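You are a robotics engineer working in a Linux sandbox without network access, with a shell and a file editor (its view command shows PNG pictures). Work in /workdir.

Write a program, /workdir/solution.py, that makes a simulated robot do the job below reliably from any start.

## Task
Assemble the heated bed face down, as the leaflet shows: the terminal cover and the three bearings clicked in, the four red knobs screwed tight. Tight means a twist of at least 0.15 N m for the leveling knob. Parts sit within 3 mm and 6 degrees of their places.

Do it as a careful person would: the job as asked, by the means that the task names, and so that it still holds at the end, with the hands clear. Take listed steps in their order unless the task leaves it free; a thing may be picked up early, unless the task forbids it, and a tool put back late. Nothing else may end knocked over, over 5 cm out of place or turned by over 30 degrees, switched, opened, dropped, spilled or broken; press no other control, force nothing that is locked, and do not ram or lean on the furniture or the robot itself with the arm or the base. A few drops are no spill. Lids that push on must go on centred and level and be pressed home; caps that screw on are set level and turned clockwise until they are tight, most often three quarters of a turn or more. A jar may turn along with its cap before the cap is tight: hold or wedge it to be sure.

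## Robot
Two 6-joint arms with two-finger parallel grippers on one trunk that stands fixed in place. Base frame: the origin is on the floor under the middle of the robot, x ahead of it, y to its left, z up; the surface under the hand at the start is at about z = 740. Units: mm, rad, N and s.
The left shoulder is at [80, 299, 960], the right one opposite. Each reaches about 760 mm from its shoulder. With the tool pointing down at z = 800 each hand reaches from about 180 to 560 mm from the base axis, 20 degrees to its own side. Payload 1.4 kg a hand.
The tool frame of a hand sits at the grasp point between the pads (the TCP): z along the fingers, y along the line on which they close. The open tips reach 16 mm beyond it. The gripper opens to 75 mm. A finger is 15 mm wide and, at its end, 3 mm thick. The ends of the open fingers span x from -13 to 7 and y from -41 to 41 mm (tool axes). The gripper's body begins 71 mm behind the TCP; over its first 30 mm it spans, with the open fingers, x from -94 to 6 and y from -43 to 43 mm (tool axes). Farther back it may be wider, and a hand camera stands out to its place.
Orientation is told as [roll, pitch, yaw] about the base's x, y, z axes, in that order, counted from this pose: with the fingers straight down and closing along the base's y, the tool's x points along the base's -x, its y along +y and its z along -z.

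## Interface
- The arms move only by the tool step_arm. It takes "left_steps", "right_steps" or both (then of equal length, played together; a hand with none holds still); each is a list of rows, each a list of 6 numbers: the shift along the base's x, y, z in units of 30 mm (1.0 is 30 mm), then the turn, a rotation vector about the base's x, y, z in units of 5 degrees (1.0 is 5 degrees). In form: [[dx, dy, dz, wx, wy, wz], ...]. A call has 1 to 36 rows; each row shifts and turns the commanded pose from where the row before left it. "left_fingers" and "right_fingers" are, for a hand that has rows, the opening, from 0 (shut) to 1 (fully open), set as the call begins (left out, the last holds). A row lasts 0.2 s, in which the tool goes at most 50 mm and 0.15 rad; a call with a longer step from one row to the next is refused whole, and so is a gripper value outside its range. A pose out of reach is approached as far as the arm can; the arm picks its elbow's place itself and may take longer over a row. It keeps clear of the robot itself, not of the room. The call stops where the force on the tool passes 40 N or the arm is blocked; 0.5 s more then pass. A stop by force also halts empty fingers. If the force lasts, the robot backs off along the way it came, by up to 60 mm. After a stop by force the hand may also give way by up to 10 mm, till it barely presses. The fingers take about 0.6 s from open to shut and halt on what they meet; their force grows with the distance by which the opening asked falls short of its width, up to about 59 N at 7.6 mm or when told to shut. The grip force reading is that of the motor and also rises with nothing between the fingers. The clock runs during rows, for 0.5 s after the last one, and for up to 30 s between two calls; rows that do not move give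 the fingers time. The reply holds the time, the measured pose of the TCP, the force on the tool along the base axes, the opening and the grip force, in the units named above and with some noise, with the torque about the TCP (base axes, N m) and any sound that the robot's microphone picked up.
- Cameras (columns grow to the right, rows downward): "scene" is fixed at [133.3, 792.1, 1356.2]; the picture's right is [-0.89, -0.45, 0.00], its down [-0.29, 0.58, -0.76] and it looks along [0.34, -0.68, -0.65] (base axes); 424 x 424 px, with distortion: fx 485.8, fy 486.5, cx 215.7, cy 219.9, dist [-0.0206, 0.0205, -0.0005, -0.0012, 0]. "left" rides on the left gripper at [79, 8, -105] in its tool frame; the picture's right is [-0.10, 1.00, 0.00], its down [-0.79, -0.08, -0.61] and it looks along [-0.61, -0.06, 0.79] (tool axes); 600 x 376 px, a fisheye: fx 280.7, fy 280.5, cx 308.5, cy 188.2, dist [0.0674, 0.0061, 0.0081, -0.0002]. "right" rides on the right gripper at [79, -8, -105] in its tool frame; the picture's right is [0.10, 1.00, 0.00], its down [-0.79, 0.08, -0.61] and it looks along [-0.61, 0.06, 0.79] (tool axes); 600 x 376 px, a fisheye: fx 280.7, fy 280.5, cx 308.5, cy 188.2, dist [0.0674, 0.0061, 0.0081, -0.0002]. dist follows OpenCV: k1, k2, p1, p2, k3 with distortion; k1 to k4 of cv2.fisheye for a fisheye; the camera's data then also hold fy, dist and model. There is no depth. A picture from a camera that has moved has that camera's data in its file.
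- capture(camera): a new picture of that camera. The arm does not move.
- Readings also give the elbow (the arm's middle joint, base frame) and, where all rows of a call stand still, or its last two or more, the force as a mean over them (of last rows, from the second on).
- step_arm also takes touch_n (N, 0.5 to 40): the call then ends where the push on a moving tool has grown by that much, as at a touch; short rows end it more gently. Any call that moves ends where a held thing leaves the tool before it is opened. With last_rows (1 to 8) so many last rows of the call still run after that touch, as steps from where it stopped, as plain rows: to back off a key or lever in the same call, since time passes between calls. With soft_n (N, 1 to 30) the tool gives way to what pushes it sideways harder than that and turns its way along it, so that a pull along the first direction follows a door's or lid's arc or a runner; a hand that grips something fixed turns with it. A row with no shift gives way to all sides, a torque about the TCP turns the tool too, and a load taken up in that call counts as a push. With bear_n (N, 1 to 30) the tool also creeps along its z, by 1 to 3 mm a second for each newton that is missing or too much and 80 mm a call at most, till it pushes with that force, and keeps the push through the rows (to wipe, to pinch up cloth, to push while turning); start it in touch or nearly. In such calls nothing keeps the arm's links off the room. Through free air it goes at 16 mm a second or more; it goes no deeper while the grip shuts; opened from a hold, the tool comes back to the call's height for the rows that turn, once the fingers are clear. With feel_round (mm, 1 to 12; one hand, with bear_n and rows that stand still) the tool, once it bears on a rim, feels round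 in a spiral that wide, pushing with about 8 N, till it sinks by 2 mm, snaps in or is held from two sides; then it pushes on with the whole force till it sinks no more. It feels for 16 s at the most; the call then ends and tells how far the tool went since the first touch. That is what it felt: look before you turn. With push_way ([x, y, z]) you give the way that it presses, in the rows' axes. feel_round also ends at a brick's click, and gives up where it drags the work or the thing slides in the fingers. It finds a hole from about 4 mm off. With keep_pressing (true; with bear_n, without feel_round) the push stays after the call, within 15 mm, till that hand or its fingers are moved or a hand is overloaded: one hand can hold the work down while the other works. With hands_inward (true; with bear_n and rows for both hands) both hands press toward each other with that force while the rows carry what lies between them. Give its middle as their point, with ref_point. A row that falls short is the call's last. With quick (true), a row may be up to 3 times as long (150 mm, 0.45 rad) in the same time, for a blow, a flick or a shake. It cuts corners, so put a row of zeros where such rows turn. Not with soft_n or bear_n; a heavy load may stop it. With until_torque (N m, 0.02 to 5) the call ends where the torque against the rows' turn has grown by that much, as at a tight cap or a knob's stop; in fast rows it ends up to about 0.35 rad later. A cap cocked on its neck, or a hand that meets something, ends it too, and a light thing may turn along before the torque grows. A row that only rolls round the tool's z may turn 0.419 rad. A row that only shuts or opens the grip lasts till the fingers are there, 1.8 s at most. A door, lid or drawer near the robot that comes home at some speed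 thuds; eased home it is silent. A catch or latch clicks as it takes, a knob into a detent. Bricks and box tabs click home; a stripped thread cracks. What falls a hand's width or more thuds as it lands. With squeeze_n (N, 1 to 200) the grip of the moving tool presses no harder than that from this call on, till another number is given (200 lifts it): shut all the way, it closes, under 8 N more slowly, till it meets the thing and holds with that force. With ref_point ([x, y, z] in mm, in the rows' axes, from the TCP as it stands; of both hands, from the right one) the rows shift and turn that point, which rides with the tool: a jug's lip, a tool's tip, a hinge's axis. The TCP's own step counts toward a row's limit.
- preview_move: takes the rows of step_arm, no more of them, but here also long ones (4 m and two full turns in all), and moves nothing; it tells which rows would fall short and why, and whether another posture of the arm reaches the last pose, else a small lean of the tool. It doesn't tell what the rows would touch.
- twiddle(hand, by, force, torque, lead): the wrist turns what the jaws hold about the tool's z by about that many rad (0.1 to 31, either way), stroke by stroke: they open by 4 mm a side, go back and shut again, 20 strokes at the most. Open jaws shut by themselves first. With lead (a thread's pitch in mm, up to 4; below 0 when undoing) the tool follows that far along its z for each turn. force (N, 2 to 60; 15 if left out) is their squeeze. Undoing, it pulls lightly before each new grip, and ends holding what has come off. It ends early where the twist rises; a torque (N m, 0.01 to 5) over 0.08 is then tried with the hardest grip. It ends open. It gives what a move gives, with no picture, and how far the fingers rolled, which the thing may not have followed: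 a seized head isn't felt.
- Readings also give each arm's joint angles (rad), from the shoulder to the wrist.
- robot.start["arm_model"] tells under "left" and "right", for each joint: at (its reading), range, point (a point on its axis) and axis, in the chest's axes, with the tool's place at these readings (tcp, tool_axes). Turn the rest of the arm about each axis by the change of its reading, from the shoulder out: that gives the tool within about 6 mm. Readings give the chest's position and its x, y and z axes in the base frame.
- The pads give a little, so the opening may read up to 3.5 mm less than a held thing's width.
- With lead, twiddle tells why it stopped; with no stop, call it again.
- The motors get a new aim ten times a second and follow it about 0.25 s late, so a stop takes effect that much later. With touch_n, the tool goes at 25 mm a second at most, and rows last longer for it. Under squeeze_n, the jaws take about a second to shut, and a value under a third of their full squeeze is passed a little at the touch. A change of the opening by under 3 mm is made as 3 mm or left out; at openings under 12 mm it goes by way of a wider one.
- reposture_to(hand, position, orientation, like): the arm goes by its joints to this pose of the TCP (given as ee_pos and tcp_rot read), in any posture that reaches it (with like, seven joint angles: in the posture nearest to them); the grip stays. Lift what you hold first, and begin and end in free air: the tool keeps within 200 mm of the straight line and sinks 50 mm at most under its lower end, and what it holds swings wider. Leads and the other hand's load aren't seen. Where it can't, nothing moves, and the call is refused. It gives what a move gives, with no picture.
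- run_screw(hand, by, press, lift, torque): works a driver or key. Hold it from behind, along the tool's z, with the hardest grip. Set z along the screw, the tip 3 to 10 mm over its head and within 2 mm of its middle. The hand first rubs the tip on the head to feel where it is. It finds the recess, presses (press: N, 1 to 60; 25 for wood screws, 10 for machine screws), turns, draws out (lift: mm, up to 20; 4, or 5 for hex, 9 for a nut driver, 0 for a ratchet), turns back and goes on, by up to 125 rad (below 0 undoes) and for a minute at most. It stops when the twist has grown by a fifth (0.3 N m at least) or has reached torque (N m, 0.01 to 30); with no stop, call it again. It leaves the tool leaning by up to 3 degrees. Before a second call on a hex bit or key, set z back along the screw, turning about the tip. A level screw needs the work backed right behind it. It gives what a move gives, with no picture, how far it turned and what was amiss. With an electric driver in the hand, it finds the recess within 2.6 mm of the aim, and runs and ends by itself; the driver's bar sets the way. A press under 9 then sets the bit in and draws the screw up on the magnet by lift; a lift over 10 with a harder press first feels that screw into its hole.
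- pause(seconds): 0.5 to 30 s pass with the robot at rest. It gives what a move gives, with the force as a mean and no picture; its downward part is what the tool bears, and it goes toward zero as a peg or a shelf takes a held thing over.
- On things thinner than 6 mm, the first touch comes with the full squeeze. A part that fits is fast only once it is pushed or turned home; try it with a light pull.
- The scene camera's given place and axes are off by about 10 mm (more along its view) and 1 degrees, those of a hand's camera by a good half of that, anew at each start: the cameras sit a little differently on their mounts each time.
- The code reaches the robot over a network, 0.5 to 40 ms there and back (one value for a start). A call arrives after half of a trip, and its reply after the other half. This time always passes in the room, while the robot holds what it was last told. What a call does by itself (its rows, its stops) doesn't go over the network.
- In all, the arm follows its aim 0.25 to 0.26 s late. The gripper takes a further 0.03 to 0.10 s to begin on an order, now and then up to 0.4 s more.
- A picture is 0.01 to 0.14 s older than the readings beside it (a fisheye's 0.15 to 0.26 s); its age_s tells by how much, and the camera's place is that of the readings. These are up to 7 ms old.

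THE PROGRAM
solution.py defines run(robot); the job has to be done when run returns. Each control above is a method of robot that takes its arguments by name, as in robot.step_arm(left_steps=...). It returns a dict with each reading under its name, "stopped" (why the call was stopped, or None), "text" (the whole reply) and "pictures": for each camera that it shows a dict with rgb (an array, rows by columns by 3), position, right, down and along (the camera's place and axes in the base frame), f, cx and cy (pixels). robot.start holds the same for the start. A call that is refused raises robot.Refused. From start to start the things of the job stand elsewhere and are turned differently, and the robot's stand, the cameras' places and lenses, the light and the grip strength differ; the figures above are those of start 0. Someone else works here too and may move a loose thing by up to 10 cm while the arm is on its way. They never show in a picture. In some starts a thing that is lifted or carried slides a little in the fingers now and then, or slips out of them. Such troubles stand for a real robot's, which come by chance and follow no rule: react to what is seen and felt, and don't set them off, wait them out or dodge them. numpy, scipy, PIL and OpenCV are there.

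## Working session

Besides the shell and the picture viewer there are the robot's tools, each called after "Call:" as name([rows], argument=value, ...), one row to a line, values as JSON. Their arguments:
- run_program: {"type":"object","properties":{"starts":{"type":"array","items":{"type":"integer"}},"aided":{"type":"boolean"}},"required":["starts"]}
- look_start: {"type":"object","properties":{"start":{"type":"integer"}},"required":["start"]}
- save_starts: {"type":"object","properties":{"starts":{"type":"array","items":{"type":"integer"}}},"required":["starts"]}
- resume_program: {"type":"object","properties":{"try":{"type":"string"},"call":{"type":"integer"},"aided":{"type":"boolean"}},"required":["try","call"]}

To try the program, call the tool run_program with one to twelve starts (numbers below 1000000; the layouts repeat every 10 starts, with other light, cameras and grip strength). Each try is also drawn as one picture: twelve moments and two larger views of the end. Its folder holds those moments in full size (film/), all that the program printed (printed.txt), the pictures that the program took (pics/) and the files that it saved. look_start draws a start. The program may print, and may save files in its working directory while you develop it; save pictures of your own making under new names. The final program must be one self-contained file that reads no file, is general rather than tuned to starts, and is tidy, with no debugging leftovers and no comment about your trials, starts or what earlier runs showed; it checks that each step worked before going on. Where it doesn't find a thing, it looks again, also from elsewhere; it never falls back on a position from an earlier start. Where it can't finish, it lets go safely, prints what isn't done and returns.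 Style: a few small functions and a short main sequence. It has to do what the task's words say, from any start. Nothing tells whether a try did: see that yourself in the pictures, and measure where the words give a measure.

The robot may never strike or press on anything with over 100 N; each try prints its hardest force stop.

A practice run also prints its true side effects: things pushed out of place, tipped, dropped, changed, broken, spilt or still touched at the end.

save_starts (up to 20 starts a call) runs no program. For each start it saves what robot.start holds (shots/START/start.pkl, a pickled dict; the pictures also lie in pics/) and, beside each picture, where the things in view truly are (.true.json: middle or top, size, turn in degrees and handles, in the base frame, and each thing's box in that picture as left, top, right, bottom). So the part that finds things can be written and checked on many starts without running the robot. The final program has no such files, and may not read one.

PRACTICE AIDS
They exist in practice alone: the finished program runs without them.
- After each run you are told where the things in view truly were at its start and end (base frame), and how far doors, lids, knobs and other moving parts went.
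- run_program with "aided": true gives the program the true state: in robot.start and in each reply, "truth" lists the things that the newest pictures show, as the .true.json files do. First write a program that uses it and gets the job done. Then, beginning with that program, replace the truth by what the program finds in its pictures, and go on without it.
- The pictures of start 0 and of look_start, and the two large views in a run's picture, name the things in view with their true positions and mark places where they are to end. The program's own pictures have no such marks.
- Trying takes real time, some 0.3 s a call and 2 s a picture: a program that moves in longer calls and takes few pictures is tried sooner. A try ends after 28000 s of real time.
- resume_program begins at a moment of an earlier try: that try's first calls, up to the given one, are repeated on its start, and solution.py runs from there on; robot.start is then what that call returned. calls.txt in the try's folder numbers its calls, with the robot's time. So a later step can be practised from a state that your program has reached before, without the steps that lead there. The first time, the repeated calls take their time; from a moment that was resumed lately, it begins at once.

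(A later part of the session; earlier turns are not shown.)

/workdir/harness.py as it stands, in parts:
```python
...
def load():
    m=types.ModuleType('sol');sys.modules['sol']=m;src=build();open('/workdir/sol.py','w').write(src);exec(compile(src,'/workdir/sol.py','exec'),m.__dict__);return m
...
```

```bash
cd /workdir; cat p4_calib.py p5_hands.py harness.py dbg.py d_calib.py
```

```text
# ---------------------------------------------------------------- calibration

ERROR_SPREAD = np.r_[0.02, 0.02, 0.02, 0.05, 0.05, 0.05, 10, 10, 4, 0.003, 0.003, 4, 4, 9, 0.008, 0.008, 0.008]


def adjust(arm, sightings, tips, bed, doubt):
    """Fit the arm's errors to views of the bed and of the fingertips; returns where the bed lies."""
    def place(x):
        return bed @ frame((doubt * x[17], doubt * x[18], 0), (0, 0, doubt * x[19] / 100))

    def misses(x):
        errors, rows = x[:17] * ERROR_SPREAD, [x]
        for view, seen in sightings:
            found = arm.tool(view.joints, view.way, errors) @ arm.eye(errors) @ seen
            rows.append(gap(place(x), found) / np.repeat([0.6, 0.0025], 3))
        if tips is not None:
            rows.append((sightings[0][0].project(apply(inv(arm.eye(errors)), TIPS)) - tips).ravel() / 0.3)
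        return np.concatenate(rows)

    x = least_squares(misses, np.r_[arm.errors / ERROR_SPREAD, 0, 0, 0], loss="soft_l1", f_scale=2, xtol=1e-3).x
    arm.errors = x[:17] * ERROR_SPREAD
    return place(x)


def aimed(arm, spot, distance, tilt, roll, lean=0.0, row=-0.3):
    """A tool frame from which the camera sees the spot at that distance, clear of the fingers."""
    out = spot[:2] - arm.base[:2]
    turn = spin(2, np.arctan2(out[1], out[0])) @ spin(1, -tilt) @ spin(0, lean) @ spin(2, roll) @ DOWN
    sight = apply(arm.eye(), distance * np.array([0, np.sin(row), np.cos(row)]))
    return frame(spot) @ turn @ frame(-sight)


def calibrate(arm, bed, views, known=None):
    """Look at the bed from many sides to learn where the arm truly is.

    Where the other arm has placed the bed already (known), this arm takes that place over.
    """
    sightings, views, scatter = [], list(views), np.random.default_rng(0)
    for roll in np.array([0, -25, -60, -100, -80, -40, -10, 10, 50, 80, 100, 60, 20, 0]) * DEG * arm.side:
        for _ in range(60):
            tool = aimed(arm, bed[:3, 3], scatter.uniform(220, 360), scatter.uniform(0, 0.7), roll,
                         scatter.uniform(-0.35, 0.35), scatter.uniform(-0.35, -0.15))
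            if margin(arm.solve(tool)) > 0.05 and min(tool[2, 3], (tool @ arm.eye())[2, 3] - 30) > TABLE + 85:
                break
        else:
            continue
        arm.travel(tool, 85)
        view = View(arm)
        views.append(view)
        found, share = fit(view, bed_outline, bed, (30, 30, 15, 0.08, 0.08, 0.15), 14 if sightings[2:] else 40)
        if share > 0.5:
            sightings.append((view, inv(view.camera) @ found))
            bed = adjust(arm, sightings, fingertips(views), bed, 30)
    if len(sightings) < 6:
        raise Trouble("the bed was seen too seldom to calibrate the %s arm" % arm.name)
    if known is not None:
        bed = adjust(arm, sightings, fingertips(views), known, 0)
    for view in views:
        view.refresh()
    return bed
# ---------------------------------------------------------------- handling

PAD = np.array([-0.5, 0, 9])          # the point of the tool that is set on a thing's middle
STIFFNESS = np.array([80, 80, 80, 10, 10, 10]) * 1e3       # N mm for a radian


def hand(point, yaw, tilt):
    """The tool with its pads at the point, the fingers pointing tilt from the vertical toward yaw."""
    return frame(point) @ spin(2, yaw) @ spin(1, -tilt) @ DOWN @ frame(-PAD)


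def swing_down(arm, point):
    """Which way the point goes, for each mm that it sinks, when only the shoulder gives."""
    way = jacobian(arm.base, arm.joints, point)[:3, 1]
    return way / -way[2]


def dab(arm, depth, force=4):
    """Sink by the shoulder alone, to that depth or until it presses; returns how far it sank."""
    top = arm.tool()[2, 3]
    lever = -jacobian(arm.base, arm.joints, arm.tool()[:3, 3])[2, 1]
    limit, step = FRICTION[1] + force * lever / STIFFNESS[1], 0.036
    while top - arm.tool()[2, 3] < depth and arm.aim[1] - arm.joints[1] < limit:
        arm.play(np.linspace(arm.aim, arm.aim + np.eye(6)[1] * step, 4)[1:])
        step = 0.014
    return top - arm.tool()[2, 3]


def press(arm, tool, force, point):
    """Push straight down at a point of the tool, each joint wound up for its share."""
    joints = arm.solve(tool)
    lever = jacobian(arm.base, joints, apply(chain(arm.base, joints)[-1], point))[2]
    return arm.play(np.linspace(arm.aim, joints - force * lever / STIFFNESS, 4)[1:])


def strain(arm, tool):
    """How awkward a tool frame is for the arm; infinite where it can't be had."""
    joints, near = arm.solve(tool), apply(tool, [(40, 0, -166), (-44, 0, -70)])[:, 0]
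    if margin(joints) < 0.06 or near[0] < 205 or near[1] < 255:
        return np.inf
    return (max(1.2 - joints[2], 0) / 0.35) ** 2 + (joints[4] / 0.7) ** 2 + (joints[5] / 1.6) ** 4
import pickle,sys,glob,numpy as np,types,time,traceback
sys.path.insert(0,'/workdir')
np.set_printoptions(precision=3,suppress=True,linewidth=170)
def build():
    return '\n\n'.join(open(f).read() for f in sorted(glob.glob('/workdir/p[0-9]_*.py')))
def load():
    m=types.ModuleType('sol');sys.modules['sol']=m;src=build();open('/workdir/sol.py','w').write(src);exec(compile(src,'/workdir/sol.py','exec'),m.__dict__);return m
class Proxy:
    def __init__(s,robot): s._r=robot;s.start=robot.start;s.Refused=robot.Refused;s.log=[('start',{},robot.start)];s.truth=robot.start.get('truth')
    def __getattr__(s,n):
        if n.startswith('_'): raise AttributeError(n)
        f=getattr(s._r,n)
        def g(**kw):
            r=f(**kw);s.truth=r.get('truth',s.truth);q={k:v for k,v in r.items() if k!='text' or n!='capture'}
            if 'pictures' in q: q['pictures']={c:{k:v for k,v in p.items() if k!='rgb'} for c,p in q['pictures'].items()}
            s.log.append((n,kw,q));return r
        return g
    def save(s): pickle.dump(s.log,open('log.pkl','wb'))
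    def __getstate__(s): return {}
def drive(fn,robot):
    p=Proxy(robot);old=sys.stdout;sys.stdout=open('o.txt','w',buffering=1)
    try: fn(p)
    except BaseException: traceback.print_exc(file=sys.stdout)
    finally: sys.stdout=old;p.save()
    print(''.join(open('o.txt').readlines()[-3:])[-400:])
import numpy as np,cv2,pickle
from PIL import Image
import sol as S
N=[0]
def overlay(view,items,name=None,crop=None,sc=2,mask=False):
    """items: (outline,pose)"""
    im=np.clip(view.rgb,0,255).astype(np.uint8)
    if mask: im=np.where(view.hidden[...,None]>0,im//2+np.uint8([0,0,100]),im)
    im=cv2.resize(im,None,fx=sc,fy=sc,interpolation=cv2.INTER_CUBIC);allp=[]
    for outline,pose in items:
        seen=S.inv(view.camera)@pose
        for seg,t in outline(S.inv(seen)[:3,3]):
            if not len(seg): continue
            P,uv,n=S.edge_points(view,seen,seg,3);allp.append(uv)
            for (u,v),f in zip(uv,view.free(uv)):
                if abs(u)<2000 and abs(v)<2000: cv2.circle(im,(int(((u+.5)*sc-.5)*16),int(((v+.5)*sc-.5)*16)),12,(0,255,255) if f else (255,0,255),-1,cv2.LINE_AA,4)
    if crop=='auto':
        c=np.vstack(allp).mean(0);c=np.clip(c,[50,50],[550,326]);crop=(c[0]-50,c[1]-50,c[0]+50,c[1]+50)
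    if crop: im=im[int(crop[1])*sc:int(crop[3])*sc,int(crop[0])*sc:int(crop[2])*sc]
    if name: N[0]+=1;Image.fromarray(im).save('d%03d_%s.png'%(N[0],name))
    return im
def truth(robot,name):
    return [S.level(t['centre'][0],t['centre'][1],t['yaw']*S.DEG) for t in robot.truth if t['name']==name]
def tprint(robot,*names):
    for t in robot.truth:
        if any(n in t['name'] for n in names): print('   T',t['name'],t['centre'],t['yaw'],t['tilt'],t['foot_top_z'])
def force(a):
    r=a.reply;return r[a.name+'_wrist_force'],r[a.name+'_torque'],r[a.name+'_width'],r[a.name+'_finger_force'],r['stopped']
def extra(r):
    keep=[l for l in r['text'].split('\n') if not l.startswith(('left_','right_','chest','t:','left joints allow','right joints allow'))]
    return ' | '.join(keep)
NAMES={'bed':'heated bed','spacer':'silicone spacer','carriage':'bed carriage','cover':'terminal cover','bearing':'linear bearing','knob':'leveling knob'}
def alltruth(robot):
    out={}
    for n,kw,r in robot.log:
        for t in r.get('truth',[]): out[(t['name'],tuple(t['centre']))]=t
    return list(out.values())
import sys
sys.path.insert(0,'/workdir')
import harness,pickle,time
S=harness.load()
from sol import *
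from dbg import *
from rig import *
def main(robot):
    A={n:Arm(robot,n) for n in('left','right')}
    park=lambda a:a.travel(frame((230,a.side*420,950))@DOWN)
    for a in A.values(): park(a)
    V={};known=None;adj=S.adjust;last={}
    def spy(arm,s,*k): last['s']=s;return adj(arm,s,*k)
    S.adjust=spy
    for n,a in A.items():
        V[n]=survey(a)
        beds=[b for v in V[n] for b in sight_bed(v)];print(n,[(round(heading(b)/DEG),round(s,2)) for b,s in beds])
        b=max(beds,key=lambda p:p[1])[0] if beds else known
        known=calibrate(a,level(*b[:2,3],heading(b)),V[n],known);a.bed=known
        R=np.array([gap(known,v.camera@s) for v,s in last['s']]);print(len(R),(np.sqrt((R**2).mean(0))*np.repeat([1,1000],3)).round(2),(a.errors/ERROR_SPREAD).round(1))
        park(a)
    pickle.dump((A,V,alltruth(robot)),open('state.pkl','wb'));print('\n\n\n')
def run(robot): harness.drive(main,robot)
```

```bash
cd /workdir; cat rig.py; cat solution.py
```

```text
import pickle,numpy as np,sol as S
from sol import *
from dbg import *
def restore(robot,path,f="state.pkl"):
    st=pickle.load(open('/workdir/runs/'+path+'/'+f,'rb'));A=st[0]
    for a in A.values():
        a.robot=robot
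        if a.name+'_ee_pos' in robot.start: a.reply=robot.start
    return st
def world(a,TR):
    tb=[t for t in TR if t['name']=='heated bed'][0]
    return a.bed@inv(level(*tb['centre'][:2],tb['yaw']*DEG))
def tooldown(a,p,tilt=0,roll=0):
    o=np.array(p[:2])-a.base[:2]
    return frame(p)@spin(2,np.arctan2(o[1],o[0]))@spin(1,-tilt*DEG)@spin(2,roll*DEG)@DOWN
def show(a,tag=''):
    t=a.tool();c=a.tool(a.aim,0);r=a.reply;n=a.name
    print(tag,'tcp',t[:3,3].round(1),'cmd',c[:3,3].round(1),'F',r.get(n+'_mean force',r[n+'_wrist_force']),'T',r[n+'_torque'],'w',a.width,r[n+'_finger_force'],'dq',((a.aim-a.joints)*1000).round().astype(int),r['stopped'],extra(r)[:200])
def hold(a,n=3,**k): return a.play([a.aim]*n,**k)
def snap(robot,cam,name):
    from PIL import Image
    import dbg
    dbg.N[0]+=1
    Image.fromarray(robot.capture(camera=cam)['pictures'][cam]['rgb']).save('d%03d_%s.png'%(dbg.N[0],name))
def tposes(robot,kind,X):
    out=[]
    for t in robot.truth:
        if t['name']==NAMES[kind]: out.append(X@frame((t['centre'][0],t['centre'][1],t['foot_top_z'][0]),(0,0,t['yaw']*DEG)))
    return out
def fmt(g): return (g*np.repeat([1,57.3],3)).round(1)
GH={'cover':9,'spacer':10,'knob':8,'bearing':7.5,'carriage':14}
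WID={'cover':22,'spacer':16,'knob':35,'bearing':15,'carriage':14}
def dpick(a,kind,pose,yaw,tilt,squeeze=4,vis=True):
    robot=a.robot
    g=lambda p:hand(apply(p,(0,0,GH[kind])),yaw+wrap(heading(p)-heading(pose)),tilt)
    a.travel(lifted(g(pose),35),opening=WID[kind]+22)
    v=View(a);p=pose
    if vis:
        p,s=fit(v,OUTLINES[kind],pose,(6,6,.7,.003,.003,.1 if kind in('cover','bearing','carriage') else 1e-4),8);print(kind,'hover',fmt(gap(pose,p)),round(s,2))
    overlay(v,[(OUTLINES[kind],p)],'hover',mask=True,sc=1)
    a.line(g(p),8);m=a.settle(g(p),PAD,1.0);show(a,'at %.1f'%m)
    hold(a,5,opening=WID[kind]-squeeze);show(a,'shut')
    v=View(a);q=p
    if vis:
        q,s=fit(v,OUTLINES[kind],p,(3,3,.7,.003,.003,.1 if kind in('cover','bearing','carriage') else 1e-4),5);print('held',fmt(gap(p,q)),round(s,2))
        q2,s=fit(v,OUTLINES[kind],q,(3,3,5,.003,.003,.1 if kind in('cover','bearing','carriage') else 1e-4),3);print('free z',fmt(gap(q,q2)),round(s,2))
    overlay(v,[(OUTLINES[kind],q)],'held',crop=(240,100,380,240),sc=4,mask=True)
    held=inv(v.tool)@q
    print('pad in part',apply(inv(held),PAD).round(1))
    a.line(lifted(a.tool(),25),8)
    return held
def dhover(a,kind,held,bed,place,height,outline=bed_outline):
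    a.travel(lifted(bed@place,height)@inv(held))
    v=View(a);b,s=fit(v,outline,bed,(6,6,2,.01,.01,.05),10);print('bed',fmt(gap(bed,b)),round(s,2))
    q=v.tool@held
    if kind!='bearing':
        q,s=fit(v,OUTLINES[kind],q,(1,1,1,.01,.01,.02),3);print('in hand',fmt(gap(v.tool@held,q)),round(s,2))
    overlay(v,[(OUTLINES[kind],q),(outline,b)],'over',sc=2,mask=True)
    return b,inv(v.tool)@q
def where(a,held,goal,tag=''):
    r=a.reply;n=a.name
    print(tag,fmt(gap(goal,a.tool()@held)),'F',r.get(n+'_mean force',r[n+'_wrist_force']),'w',a.width,'dq',((a.aim-a.joints)*1000).round().astype(int),r['stopped'] or '',extra(r)[:200])
def push(a,goal,force,point,rows=3):
    q=a.solve(goal);J=jacobian(a.base,q,apply(chain(a.base,q)[-1],point))
    return a.play([q+J[:3].T@np.array([0,0,-force])/STIFFNESS]*rows)
def peck(a,held,goal,entry,off=(0,0),steps=(40,15,15),tag='',over=2.0,yaw=0):
    """goal: seated frame; entry: height over it at which the first contact comes"""
    out=goal[:2,3]-a.base[:2];r=norm(out);u=np.r_[out/r,0];w=np.cross((0,0,1),u)
    G=frame(u*off[0]+w*off[1])@goal@spin(2,yaw*DEG);T=G@inv(held);pt=held[:3,3]
    arc=jacobian(a.base,a.solve(lifted(T,entry)),G[:3,3]+(0,0,entry))[:3,1];arc=arc/-arc[2]
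    S0=frame(-arc*over)@lifted(T,entry)
    if norm(gap(a.tool(),S0)[:3])>4: a.line(lifted(S0,2),6)
    m=a.settle(S0,pt,0.45,rise=.45)
    g=gap(goal,a.tool()@held);c=g[:3]+arc*(g[2]-entry)
    s='%s off(%.1f,%.1f) yaw %.1f from %.1f:'%(tag,c@u,c@w,g[5]/DEG,g[2]-entry)
    for st in steps:
        j=a.aim.copy();j[1]+=st/1000;a.play(np.linspace(a.aim,j,4)[1:]);g=gap(goal,a.tool()@held)
        s+='  z%.1f (%.1f,%.1f) d%d'%(g[2]-entry,g[:3]@u,g[:3]@w,(a.aim-a.joints)[1]*1000)
        if a.reply['stopped']: s+=' STOP '+a.reply['stopped']
        if g[2]-entry<-5: break
    print(s,extra(a.reply).replace('stops so far','')[:80])
    return g[2]-entry
def unpeck(a,h):
    a.line(lifted(a.tool(),h),4)
def ortho(v,pose,h,x0,x1,y0,y1,sc,grid=10,gain=1.15):
    xs=np.arange(x0,x1,1/sc);ys=np.arange(y1,y0,-1/sc)
    P=np.stack(np.meshgrid(xs,ys,[h]),-1)[:,:,0]
    im=np.clip(v.colours(v.pixels(apply(pose,P)))*gain,0,255).astype(np.uint8).copy()
    for x in range(int(np.ceil(x0/grid))*grid,int(x1),grid):
        for y in range(int(np.ceil(y0/grid))*grid,int(y1)+1,grid):
            cv2.drawMarker(im,(int(round((x-x0)*sc)),int(round((y1-y)*sc))),(255,0,255) if x and y else (0,255,255),cv2.MARKER_CROSS,5)
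    return im
def flat(b): return level(*b[:2,3],heading(b))
def look(a,kind,held,bed,outline=bed_outline,tag=None,h=0):
    v=View(a);b0=lifted(flat(bed),h);b,s=fit(v,outline,b0,(5,5,.8,.003,.003,.03),7)
    q,s2=(v.tool@held,0) if kind=='bearing' else fit(v,OUTLINES[kind],v.tool@held,(.3,.3,.3,.003,.003,.01),3)
    print('   look bed',fmt(gap(b0,b)),round(s,2),'hand',fmt(gap(v.tool@held,q))[:3],round(s2,2))
    if tag: overlay(v,[(OUTLINES[kind],q),(outline,b)],tag,sc=2,mask=True)
    return b,held,v
def set_on(a,kind,held,bed,seat,entry,tol,tries=6,outline=bed_outline,fix=1,deep=6,lever=20,h=0):
    a.travel(lifted(bed@seat,entry+14)@inv(held))
    bed,held,v=look(a,kind,held,bed,outline,'over',h)
    a.line(lifted(bed@seat,entry+5)@inv(held),5)
    for n in range(tries):
        for k in range(3):
            door=bed@frame((0,0,entry))@seat;arc=swing_down(a,door[:3,3])
            m=a.settle(frame(-2.5*arc)@door@inv(held),held[:3,3],tol,lever=lever,rise=.45)
            bed,held,v=look(a,kind,held,bed,outline,None,h)
            door=bed@frame((0,0,entry))@seat;g=gap(door,a.tool()@held);c=g[:3]+arc*g[2]
            print('  settle %.2f'%m,'miss',c[:2].round(2),'h %.1f'%g[2],'turn',fmt(g)[3:])
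            if norm(c)<tol and g[2]>.3: break
        d=dab(a,g[2]+deep+1)-g[2];where(a,held,door,' DAB %.1f'%d)
        if d>deep: return bed,held,True
        b,_,v=look(a,kind,held,bed,outline,'touch',h);r=inv(b)@a.tool()@held;print('   in touch',(r[:3,3]-seat[:3,3]-(0,0,entry)).round(2));tprint(a.robot,NAMES[kind] if kind in('cover','carriage') else 'xx')
        ray=inv(b)[:3,:3]@((a.tool()@held)[:3,3]-v.camera[:3,3]);e=r[2,3]-seat[2,3]-entry
        held=inv(a.tool())@b@frame(-ray/ray[2]*e*fix)@r
        a.play([a.joints]*2);a.nudge(-np.eye(6)[1]*.008)
    return bed,held,False
def az(a,p): return np.arctan2(p[1]-a.base[1],p[0]-a.base[0])
def rad(a,p): return norm(np.array(p[:2])-a.base[:2])
def refind(a,kind,pose,X):
    for _ in range(2):
        a.travel(aimed(a,pose[:3,3],220,np.clip((rad(a,pose[:3,3])-400)/300,0,.7),0));View(a)
        pose=min((p for p in tposes(a.robot,kind,X) if p[2,3]<742),key=lambda p:norm(p[:2,3]-pose[:2,3]))
    return pose
def dpick(a,kind,pose,yaw,tilt,squeeze=4,vis=True,X=None):
    robot=a.robot
    g=lambda p:hand(apply(p,(0,0,GH[kind])),yaw+(wrap(heading(p)-heading(pose)) if kind in('cover','bearing','carriage') else 0),tilt)
    a.travel(lifted(g(pose),35),opening=WID[kind]+22)
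    v=View(a);p=pose;sy=.1 if kind!='spacer' else 1e-4
    if vis:
        p,s=max((fit(v,OUTLINES[kind],pose@spin(2,y*DEG),(6,6,.3,.003,.003,sy),8) for y in ((0,10,20) if kind=='knob' else (0,))),key=lambda r:r[1]);print(kind,'hover',fmt(gap(pose,p)),round(s,2))
        if s<.5 and X is not None:
            q=refind(a,kind,pose,X);return dpick(a,kind,frame(q[:3,3]-pose[:3,3])@pose,yaw,tilt,squeeze,vis)
    a.line(g(p),8);m=a.settle(g(p),PAD,1.0)
    hold(a,5,opening=WID[kind]-squeeze);show(a,'shut')
    v=View(a);q=p
    if vis:
        q,s=max((fit(v,OUTLINES[kind],flat(p)@spin(2,y*DEG),(3,3,.5,.003,.003,sy),5) for y in ((0,10,20) if kind=='knob' else (0,))),key=lambda r:r[1]);print('held',fmt(gap(flat(p),q)),round(s,2))
        q2,s=fit(v,OUTLINES[kind],q,(3,3,5,.003,.003,sy),3);print('free z',fmt(gap(q,q2)),round(s,2))
    overlay(v,[(OUTLINES[kind],q)],'held',crop=(240,100,380,240),sc=4,mask=True)
    held=inv(v.tool)@q
    print('pad in part',apply(inv(held),PAD).round(1))
    a.line(lifted(a.tool(),25),8)
    return held
def plan(A,kind,pose,goals,yaws,lift=30):
    best=(np.inf,)
    for a in A:
      for tilt in np.arange(0,51,3)*DEG:
        for y in yaws:
          g=hand((0,0,GH[kind]),y,tilt);c0=max(strain(a,pose@g),strain(a,lifted(pose@g,35)))+((tilt-8*DEG)/(14*DEG))**2
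          if c0>best[0]: continue
          for goal in goals:
            c=c0+max(strain(a,goal@g),strain(a,lifted(goal@g,lift)))
            if c<best[0]: best=(c,a,y,tilt,goal)
    print('plan',kind,round(best[0],1),best[1].name,round(best[2]/DEG),round(best[3]/DEG),best[1].solve(best[4]@hand((0,0,GH[kind]),best[2],best[3])).round(2))
    return best[1:]
def park(a): a.travel(frame((270,a.side*420,930))@DOWN)
MOUNTED=[]
def look(a,kind,held,bed,tag=None,spread=(5,5,.8,.003,.003,.03),reach=7):
    v=View(a);b0=flat(bed)
    q,s2=(v.tool@held,0) if kind in(None,'bearing') else fit(v,OUTLINES[kind],v.tool@held,(.3,.3,.3,.003,.003,.01),3)
    if kind: v.hide(v.tool@held,SHAPES[kind])
    for k,m in MOUNTED: v.hide(bed@m,SHAPES[k])
    b,s=fit(v,bed_outline,b0,spread,reach)
    print('   look bed',fmt(gap(b0,b)),round(s,2),'hand',fmt(gap(v.tool@held,q))[:3],round(s2,2))
    if tag: overlay(v,[(bed_outline,b)]+([(OUTLINES[kind],q)] if kind else []),tag,sc=1,mask=True)
    return b,v
def set_on(a,kind,held,bed,seat,entry,tol,offs=(0,),deep=6,lever=20,back=0):
    T=lifted(bed@seat,entry+14)@inv(held);u=-T[:3,0]*(1,1,0);u/=norm(u)
    if back:
        a.travel(frame(-u*back)@T);bed,v=look(a,kind,held,bed,'back');a.line(lifted(bed@seat,entry+14)@inv(held),15)
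    else: a.travel(T)
    bed,v=look(a,kind,held,bed,'over')
    a.line(lifted(bed@seat,entry+5)@inv(held),5)
    for off in offs:
        for k in range(3):
            door=frame(u*off)@bed@frame((0,0,entry))@seat;arc=swing_down(a,door[:3,3])
            m=a.settle(frame(-2.5*arc)@door@inv(held),held[:3,3],tol,lever=lever,rise=.45)
            bed,v=look(a,kind,held,bed)
            door=frame(u*off)@bed@frame((0,0,entry))@seat;g=gap(door,a.tool()@held);c=g[:3]+arc*g[2]
            print('  settle %.2f'%m,'miss',c[:2].round(2),'h %.1f'%g[2],'turn',fmt(g)[3:])
            if norm(c)<tol and g[2]>.3: break
        d=dab(a,g[2]+deep+1)-g[2];where(a,held,door,' DAB off %.1f: %.1f'%(off,d))
        if d>deep: return bed,True
        look(a,kind,held,bed,'touch');tprint(a.robot,NAMES[kind] if kind in('cover','carriage') else 'xx','heated')
        a.play([a.joints]*2);a.nudge(-np.eye(6)[1]*.008)
    return bed,False
def tk(robot,name='knob',near=None):
    L=[t for t in robot.truth if name in t['name']]
    if not L: return 'unseen'
    t=max(L,key=lambda t:t['centre'][2]) if near is None else min(L,key=lambda t:norm(np.array(t['centre'][:2])-near[:2]))
    return '%s yaw %s tilt %s z %s'%(t['centre'],t['yaw'],t['tilt'],t['foot_top_z'])
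def turn(a,axis,angle,sink=0,pace=.12,T0=None,**k):
    T0=a.tool(way=0) if T0 is None else T0;n=int(abs(angle)/pace)+1
    path=[a.solve(frame(axis)@frame((0,0,-sink))@spin(2,angle*i/n)@frame(-np.array(axis))@T0) for i in range(1,n+1)]
    return a.follow(path,**k)
def wrist_path(a,q0,point,rolls):
    goal=apply(a.tool(q0,0),point)[:2];q=q0.copy();out=[]
    for r in rolls:
        q[5]=r
        for _ in range(3):
            p=apply(a.tool(q,0),point);J=jacobian(a.base,q,apply(chain(a.base,q)[-1],point))[:2,3:5]
            q[3:5]+=np.linalg.solve(J,goal-p[:2])
        out.append(q.copy())
    return out
import sys
sys.path.insert(0,'/workdir')
import harness,pickle,time
S=harness.load()
from sol import *
from dbg import *
from rig import *
def main(robot):
    A,V,TR,bed,held,seat,q0,pt,c=restore(robot,'046_start0','state9.pkl')
    a=A['left'];o=A['right'];L=1.83
    def stroke(f,t,**k):
        P=np.array(wrist_path(a,q0,pt,np.linspace(f,t,int(abs(t-f)/.125)+2)));d=np.diff(P,axis=0);d=np.vstack([d,0*d[:1]])
        aims=[P[i+1]+FRICTION*np.sign(d[i])*(abs(d[i])>1e-4)+WRIST_LAG*d[i+1] for i in range(len(P)-1)]
        return a.play(aims+[aims[-1],P[-1]],**k)
    stroke(L,0);start=0;total=5.52+L/6.283;over=0
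    for n in range(3):
        last=start
        for k,q in enumerate(wrist_path(a,q0,pt,np.arange(start-.14,-L,-.14))):
            r=a.play([q]*3);last=q[5]
            print('%.2f'%(total+(start-a.joints[5])/6.283),(apply(a.tool(),pt)-c).round(1),'q5 %.3f'%a.joints[5],'dq',((a.aim-a.joints)*1000).round().astype(int),r['left_torque'][2],a.width,r['left_finger_force'],r['stopped'] or '',r.get('heard',''))
            if abs(a.aim-a.joints)[5]>.04:
                snap(robot,a.name,'t');print('    ',tk(robot),'|',tk(robot,'heated'))
                if not over: pickle.dump((A,V,TR,bed,held,seat,q0,pt,c),open('state.pkl','wb'));print('calls',len(robot.log)-1);hold(a,3,opening=0)
                over+=1
            if r['stopped'] or r.get('heard') or abs(a.aim-a.joints)[5]>.25 or over>8: print('\n\n\n');return
        total+=(start-a.joints[5])/6.283;snap(robot,a.name,'t');print('    ',tk(robot),'|',tk(robot,'heated'))
        hold(a,2,opening=51);stroke(last,L);a.nudge((q0-a.joints)*(1,0,0,0,0,0));hold(a,3,opening=32);start=L
    print('\n\n\n')
def run(robot): harness.drive(main,robot)
```

View /workdir/start0/pics/000_scene.png

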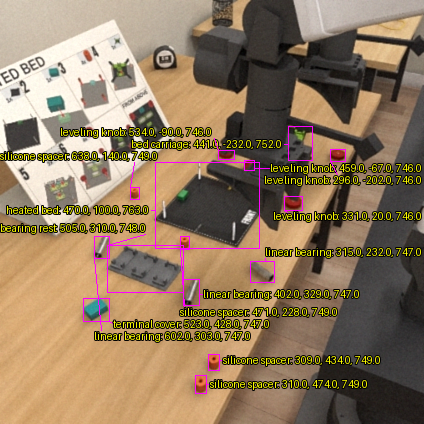

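```bash
cd /workdir; cat t28.py; cat lay.py; ls shots shots/0 shots/0/pics; python3 -c "
import json
t=json.load(open('shots/3/pics/000_scene.true.json'))
print(type(t)); 
for x in (t if isinstance(t,list) else t['things']): print(x)
" | cut -c1-260; ls runs | tail -30; cat last.sh; cat vis.py | head -60
```

```text
import json,glob,numpy as np,cv2,vis
ims=[]
for s in range(10):
    T={}
    for k in (s,s+10):
      for f in glob.glob(f'shots/{k}/pics/*.true.json')+glob.glob(f'shots/{k}/*.true.json'):
        d=json.load(open(f));d=d if isinstance(d,list) else d.get('things',d)
        for t in d:
            if not any(u['name']==t['name'] and abs(np.array(u['centre'])-t['centre']).max()<3 for u in T.values()): T[len(T)]=t
    im=np.full((330,560,3),235,np.uint8);P=lambda x,y:(int((620-y)/2),int((860-x)/2))
    for side in (1,-1):
        for r,c in((515,(0,150,0)),(640,(200,120,0))): cv2.circle(im,P(60,300*side),r//2,c,1)
    far=[]
    for t in T.values():
        x,y,_=t['centre'];w,h,_=t['size'];a=np.radians(t['yaw']);R=np.array([[np.cos(a),-np.sin(a)],[np.sin(a),np.cos(a)]])
        c={'heated':(0,0,0),'silicone':(255,120,0),'bed':(90,170,0),'terminal':(0,150,150),'linear':(60,60,220),'leveling':(220,0,0)}.get(t['name'].split()[0],(140,140,140))
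        cv2.polylines(im,[np.array([P(*(R@(np.array(k)*(w/2,h/2))+(x,y))) for k in((1,1),(1,-1),(-1,-1),(-1,1))])],True,c,2 if w<100 else 1)
        if 'heated' in t['name']: cv2.circle(im,P(*(R@(0,75)+(x,y))),4,(0,160,0),-1)
        r=min(np.hypot(x-60,y-300),np.hypot(x-60,y+300))
        if r>600 and c!=(140,140,140): far.append((t['name'].split()[-1],int(r),int((t['yaw']-np.degrees(np.arctan2(y-300*np.sign(y),x-60))+90)%180-90)))
    cv2.line(im,P(440,620),P(440,-500),(200,200,200),1);cv2.putText(im,str(s),(5,20),0,.7,(0,0,0),2);ims.append(im);print(s,len(T),far,sorted({t['name'] for t in T.values()}-{'heated bed','silicone spacer','bed carriage','terminal cover','linear bearing','leveling knob'}))
vis.sheet(ims,3)
import json,glob,pickle,sys
for i in range(20):
    th={}
    for f in glob.glob(f'shots/{i}/pics/*.true.json'):
        for t in json.load(open(f))['things']:
            th[(t['name'],tuple(t['centre']))]=t
    d=pickle.load(open(f'shots/{i}/start.pkl','rb'))
    print('---',i,d['left_ee_pos'],d['right_ee_pos'],d['chest position'],d['chest axes'][0], d['pictures']['scene']['position'], d['pictures']['left']['f'], d['pictures']['left']['cx'],d['pictures']['left']['rgb'].shape)
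    if i<11:
      by={}
      for (n,c),t in sorted(th.items()): by.setdefault(n,[]).append((int(c[0]),int(c[1]),int(c[2]),int(t['yaw'])))
      for n in by: print('  ',n,by[n])
shots:
0
1
10
11
12
13
14
15
16
17
18
19
2
3
4
5
6
7
8
9

shots/0:
pics
start.pkl

shots/0/pics:
000_left.json
000_left.png
000_left.true.json
000_right.json
000_right.png
000_right.true.json
000_scene.json
000_scene.png
000_scene.true.json
<class 'dict'>
{'name': 'heated bed', 'centre': [572.0, -37.0, 763.0], 'size': [180.0, 180.0, 46.0], 'yaw': -82.0, 'tilt': 0, 'foot_top_z': [740.0, 786.0], 'box': [131, 207, 223, 278]}
{'name': 'silicone spacer', 'centre': [421.0, 130.0, 749.0], 'size': [16.0, 16.0, 18.0], 'yaw': -67.0, 'tilt': 0, 'foot_top_z': [740.0, 758.0], 'box': [224, 304, 232, 317]}
{'name': 'silicone spacer', 'centre': [467.0, 146.0, 749.0], 'size': [16.0, 16.0, 18.0], 'yaw': -139.0, 'tilt': 0, 'foot_top_z': [740.0, 758.0], 'box': [199, 306, 207, 319]}
{'name': 'silicone spacer', 'centre': [414.0, 12.0, 749.0], 'size': [16.0, 16.0, 18.0], 'yaw': 19.0, 'tilt': 0, 'foot_top_z': [740.0, 758.0], 'box': [240, 265, 247, 276]}
{'name': 'silicone spacer', 'centre': [432.0, -44.0, 749.0], 'size': [16.0, 16.0, 18.0], 'yaw': -24.0, 'tilt': 0, 'foot_top_z': [740.0, 758.0], 'box': [237, 247, 245, 258]}
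{'name': 'bed carriage', 'centre': [579.0, -269.0, 752.0], 'size': [169.0, 169.0, 25.0], 'yaw': 77.0, 'tilt': 0, 'foot_top_z': [740.0, 765.0], 'box': [160, 164, 237, 215]}
{'name': 'terminal cover', 'centre': [421.0, -97.0, 747.0], 'size': [32.0, 22.0, 14.0], 'yaw': -122.0, 'tilt': 0, 'foot_top_z': [740.0, 754.0], 'box': [242, 231, 259, 246]}
{'name': 'linear bearing', 'centre': [722.0, 110.0, 747.0], 'size': [45.0, 15.0, 15.0], 'yaw': -3.0, 'tilt': 0, 'foot_top_z': [740.0, 755.0], 'box': [79, 272, 102, 283]}
{'name': 'linear bearing', 'centre': [536.0, 235.0, 747.0], 'size': [45.0, 15.0, 15.0], 'yaw': 32.0, 'tilt': 0, 'foot_top_z': [740.0, 755.0], 'box': [142, 334, 167, 347]}
{'name': 'linear bearing', 'centre': [699.0, -14.0, 747.0], 'size': [45.0, 15.0, 15.0], 'yaw': 98.0, 'tilt': 0, 'foot_top_z': [740.0, 755.0], 'box': [117, 232, 128, 250]}
{'name': 'leveling knob', 'centre': [574.0, -452.0, 746.0], 'size': [36.0, 36.0, 13.0], 'yaw': -16.0, 'tilt': 0, 'foot_top_z': [740.0, 753.0], 'box': [216, 144, 228, 154]}
{'name': 'leveling knob', 'centre': [473.0, -416.0, 746.0], 'size': [36.0, 36.0, 13.0], 'yaw': 126.0, 'tilt': 0, 'foot_top_z': [740.0, 753.0]}
{'name': 'leveling knob', 'centre': [493.0, -496.0, 746.0], 'size': [36.0, 36.0, 13.0], 'yaw': -53.0, 'tilt': 0, 'foot_top_z': [740.0, 753.0]}
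{'name': 'leveling knob', 'centre': [424.0, -329.0, 746.0], 'size': [36.0, 36.0, 13.0], 'yaw': 91.0, 'tilt': 0, 'foot_top_z': [740.0, 753.0]}
{'name': 'bearing rest', 'centre': [605.0, 160.0, 748.0], 'size': [64.0, 120.0, 16.0], 'yaw': -90.0, 'tilt': 0, 'foot_top_z': [740.0, 755.0], 'box': [100, 289, 168, 325]}
025_start0
025_start3
025_start7
026_start0
027_start0
027_start3
028_start0
029_start0
030_start0
031_start0
032_start0
032_start11
032_start3
032_start7
033_start0
034_start0
035_start0
036_start0
037_start0
038_start0
039_start0
040_start0
041_start0
042_start0
043_start0
044_start0
045_start0
046_start0
047_start0
048_start0
#!/bin/bash
# print o.txt of the newest run folders
n=$(ls /workdir/runs | tail -1 | cut -d_ -f1)
for d in /workdir/runs/${n}_*; do echo "== $d"; cat $d/o.txt | cut -c1-${1:-220}; done
from dev import *
from PIL import Image
def T(R=np.eye(3),p=(0,0,0)):
    M=np.eye(4);M[:3,:3]=R;M[:3,3]=p;return M
def inv(M): return T(M[:3,:3].T,-M[:3,:3].T@M[:3,3])
def app(M,P): return np.asarray(P,float)@M[:3,:3].T+M[:3,3]
def TW(x): return T(rv(x[3:]),x[:3])
K=dict(f=280.7,fy=280.5,cx=308.5,cy=188.2,dist=[0.0674,0.0061,0.0081,-0.0002])
def proj(P,k=K):
    P=np.asarray(P,float);r=np.hypot(P[...,0],P[...,1])+1e-12;t=np.arctan2(r,P[...,2]);t2=t*t;d=k['dist']
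    s=t*(1+t2*(d[0]+t2*(d[1]+t2*(d[2]+t2*d[3]))))/r
    return np.stack([k['f']*s*P[...,0]+k['cx'],k['fy']*s*P[...,1]+k['cy']],-1)
def rays(uv,k=K):
    uv=np.asarray(uv,float);x=(uv[...,0]-k['cx'])/k['f'];y=(uv[...,1]-k['cy'])/k['fy'];r=np.hypot(x,y)+1e-12;t=r.copy();d=k['dist']
    for _ in range(12):
        t2=t*t;t=0.3*t+0.7*r/(1+t2*(d[0]+t2*(d[1]+t2*(d[2]+t2*d[3]))))
    s=np.sin(t)/r
    return np.stack([x*s,y*s,np.cos(t)],-1)
def samp(img,uv):
    sh=uv.shape[:-1];u=uv.reshape(-1,2)
    x=np.clip(u[:,0],0,img.shape[1]-1.001);y=np.clip(u[:,1],0,img.shape[0]-1.001)
    i=x.astype(int);j=y.astype(int);a=x-i;b=y-j
    if img.ndim==3: a=a[:,None];b=b[:,None]
    v=img[j,i]*(1-a)*(1-b)+img[j,i+1]*a*(1-b)+img[j+1,i]*(1-a)*b+img[j+1,i+1]*a*b
    return v.reshape(sh+img.shape[2:])
def seek(img,uv,n,reach,kind):
    """kind 'step': img rises along n ; 'ridge': bright line. returns offset,strength"""
    s=np.arange(-reach-2,reach+2.01,.5);t=np.stack([-n[:,1],n[:,0]],1)
    pr=sum(samp(img,uv[:,None]+s[None,:,None]*n[:,None]+k*t[:,None]) for k in (-1,0,1))/3
    if kind=='step': g=pr[:,5:-1]-pr[:,1:-5]
    else: g=pr[:,3:-3]-np.maximum(pr[:,:-6],pr[:,6:])*.5-.25*(pr[:,:-6]+pr[:,6:])
    s=s[3:-3]
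    k=np.argmax((g*(1-.3*(s/(reach+.5))**2))[:,1:-1],1)+1;i=np.arange(len(uv))
    a,b,c=g[i,k-1],g[i,k],g[i,k+1]
    o=np.clip(.5*(a-c)/np.minimum(a-2*b+c,-1e-6),-1,1)
    return s[k]+.5*o,b
def views(run,h=None):
    L=pickle.load(open(f'runs/{run}/log.pkl','rb'));out=[];last=L[0][2]
    for n,kw,r in L:
        if 'left_ee_pos' in r: last=r
        for c,p in r.get('pictures',{}).items():
            if c=='scene' or (h and c!=h): continue
            out.append(dict(h=c,rgb=p['rgb'],cam=T(camR(p),p['position']),r=last,tool=T(*pose(last,c)[::-1]),a=q2a(c,last[c+'_joint angles']),w=last[c+'_width'],truth=r.get('truth')))
    return out
def draw(rgb,sets,sc=2,crop=None):
    im=cv2.resize(np.ascontiguousarray(rgb),None,fx=sc,fy=sc,interpolation=cv2.INTER_CUBIC)
    for uv,col in sets:
        for u,v in np.reshape(uv,(-1,2)):
            if np.isfinite(u) and abs(u)<2000 and abs(v)<2000: cv2.circle(im,(int(((u+.5)*sc-.5)*16),int(((v+.5)*sc-.5)*16)),14,col,-1,cv2.LINE_AA,4)
    if crop: im=im[int(crop[1]*sc):int(crop[3]*sc),int(crop[0]*sc):int(crop[2]*sc)]
    return im
def sheet(ims,cols,fn='v/a.png'):
    h=max(i.shape[0] for i in ims);w=max(i.shape[1] for i in ims)
    W=np.zeros((h*((len(ims)+cols-1)//cols),w*cols,3),np.uint8)
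    for k,i in enumerate(ims): W[k//cols*h:k//cols*h+i.shape[0],k%cols*w:k%cols*w+i.shape[1]]=i
    Image.fromarray(W).save('/workdir/'+fn)
```

```bash
cd /workdir; python3 t28.py; cat runs/048_start0/printed.txt | tail -20; sed -n 1,200p runs/036_start0/o.txt | cut -c1-200
```

```text
0 15 [] ['bearing rest']
1 15 [] ['bearing rest']
2 15 [('cover', 647, 57)] ['bearing rest']
3 15 [('bearing', 688, 13), ('bearing', 700, 73)] ['bearing rest']
4 15 [('bearing', 620, 76), ('bearing', 658, 81)] ['bearing rest']
5 15 [('spacer', 602, -33), ('bearing', 667, 12)] ['bearing rest']
6 15 [('spacer', 623, 70), ('spacer', 610, 73)] ['bearing rest']
7 15 [] ['bearing rest']
8 15 [('spacer', 623, 46), ('bearing', 642, 88)] ['bearing rest']
9 15 [] ['bearing rest']




plan carriage 5.7 right 90 36 [ 0.86  1.12  0.91  0.7  -0.5  -0.82]
carriage hover [-1.7 -1.8  0.2  0.1  0.2  0.1] 0.82
shut tcp [ 449.6 -226.5  764.4] cmd [ 449.1 -226.9  764.2] F [-1.11, 0.34, -0.18] T [-0.03, -0.07, -0.01] w 33.4 55.6 dq [ 3  0  0  3 -6  0] None 
held [-0.6 -0.1 -0.3 -0.   0.  -0.2] 0.88
free z [-0.  0. -0. -0.  0. -0.] 0.88
pad in part [-0.   1.2 17.7]
   look bed [ 1.3  0.   0.   0.   0.  -0.3] 0.98 hand [-0.   0.1 -0. ] 0.65
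   look bed [ 0.  -1.   0.  -0.  -0.   0.3] 1.0 hand [0.  0.1 0. ] 0.51
   look bed [ 0.  -1.4  0.  -0.   0.  -0.2] 0.93 hand [0.1 0.  0. ] 0.49
  settle 0.53 miss [-0.36  1.15] h 2.8 turn [0.3 0.2 0.1]
   look bed [ 0.  -0.1 -0.2 -0.  -0.  -0.1] 0.98 hand [0.1 0.  0. ] 0.47
  settle 0.28 miss [0.13 0.13] h 2.9 turn [0.  0.1 0.1]
 DAB off 0.0: 0.9 [-0.1 -0.4 -0.9 -0.3  0.3  0.1] F [-2.8, -1.7, 5.3] w 33.4 dq [ 0 59 -2  1  1 -1]  
   look bed [ 0.  -0.4 -1.3 -0.  -0.  -0.1] 1.0 hand [0.1 0.  0. ] 0.47
   T heated bed [470.0, 100.0, 763.0] -90.0 0 [740.0, 786.0]
   T bed carriage [472.0, 100.0, 798.0] -90.0 0 [785.0, 811.0]
   look bed [-0.   0.1  0.1  0.   0.   0. ] 1.0 hand [0.1 0.1 0. ] 0.47
  settle 1.54 miss [-0.51 -0.51] h 0.4 turn [-0.1  0.   0. ]
   look bed [-0.   0.1  0.1  0.   0.   0. ] 0.98 hand [0.1 0.1 0. ] 0.47
  settle 0.92 miss [ 0.35 -0.13] h 0.7 turn [-0.  -0.2  0. ]
 DAB off 1.0: 0.9 [ 0.  -0.3 -0.9 -0.3 -0.2  0.1] F [-4.1, -2.3, 6.4] w 33.4 dq [-1 61  0  1  3 -2]  
   look bed [ 0.  -0.6 -1.1 -0.  -0.  -0.1] 0.97 hand [0.1 0.1 0.1] 0.47
   T heated bed [471.0, 100.0, 763.0] -90.0 0 [740.0, 786.0]
   T bed carriage [473.0, 100.0, 798.0] -90.0 0 [785.0, 811.0]
   look bed [-0.   0.1  0.   0.  -0.   0.1] 0.98 hand [0.1 0.1 0. ] 0.48
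  settle 3.14 miss [2.39 1.97] h 2.1 turn [ 0.7 -0.   0. ]
   look bed [ 0.  -0.1  0.1  0.   0.  -0. ] 1.0 hand [0.  0.1 0.1] 0.49
  settle 0.83 miss [ 0.32 -0.13] h 2.1 turn [ 0.2  0.6 -0.1]
 DAB off -1.0: 13.2 [ -0.6  -1.7 -13.2  -0.5   1.3  -0. ] F [-3.0, -3.2, 0.5] w 33.4 dq [ 1 36  0 12  0 -1]  
   T heated bed [471.0, 100.0, 763.0] -90.0 0 [740.0, 786.0]
   T bed carriage [471.0, 99.0, 785.0] -90.0 1 [770.0, 800.0]
1 [-0.6 -0.8  1.4  0.2  0.3  0.3] F [1.6, 3.9, -1.4] w 33.4 dq [ 2  3 -7  4 -6 -3]  
   T heated bed [471.0, 100.0, 763.0] -90.0 0 [740.0, 786.0]
   T bed carriage [471.0, 100.0, 775.0] -90.0 1 [762.0, 789.0]
   T heated bed [471.0, 100.0, 763.0] -90.0 0 [740.0, 786.0]
   T bed carriage [471.0, 99.0, 774.0] -90.0 0 [762.0, 787.0]
calls 96
```

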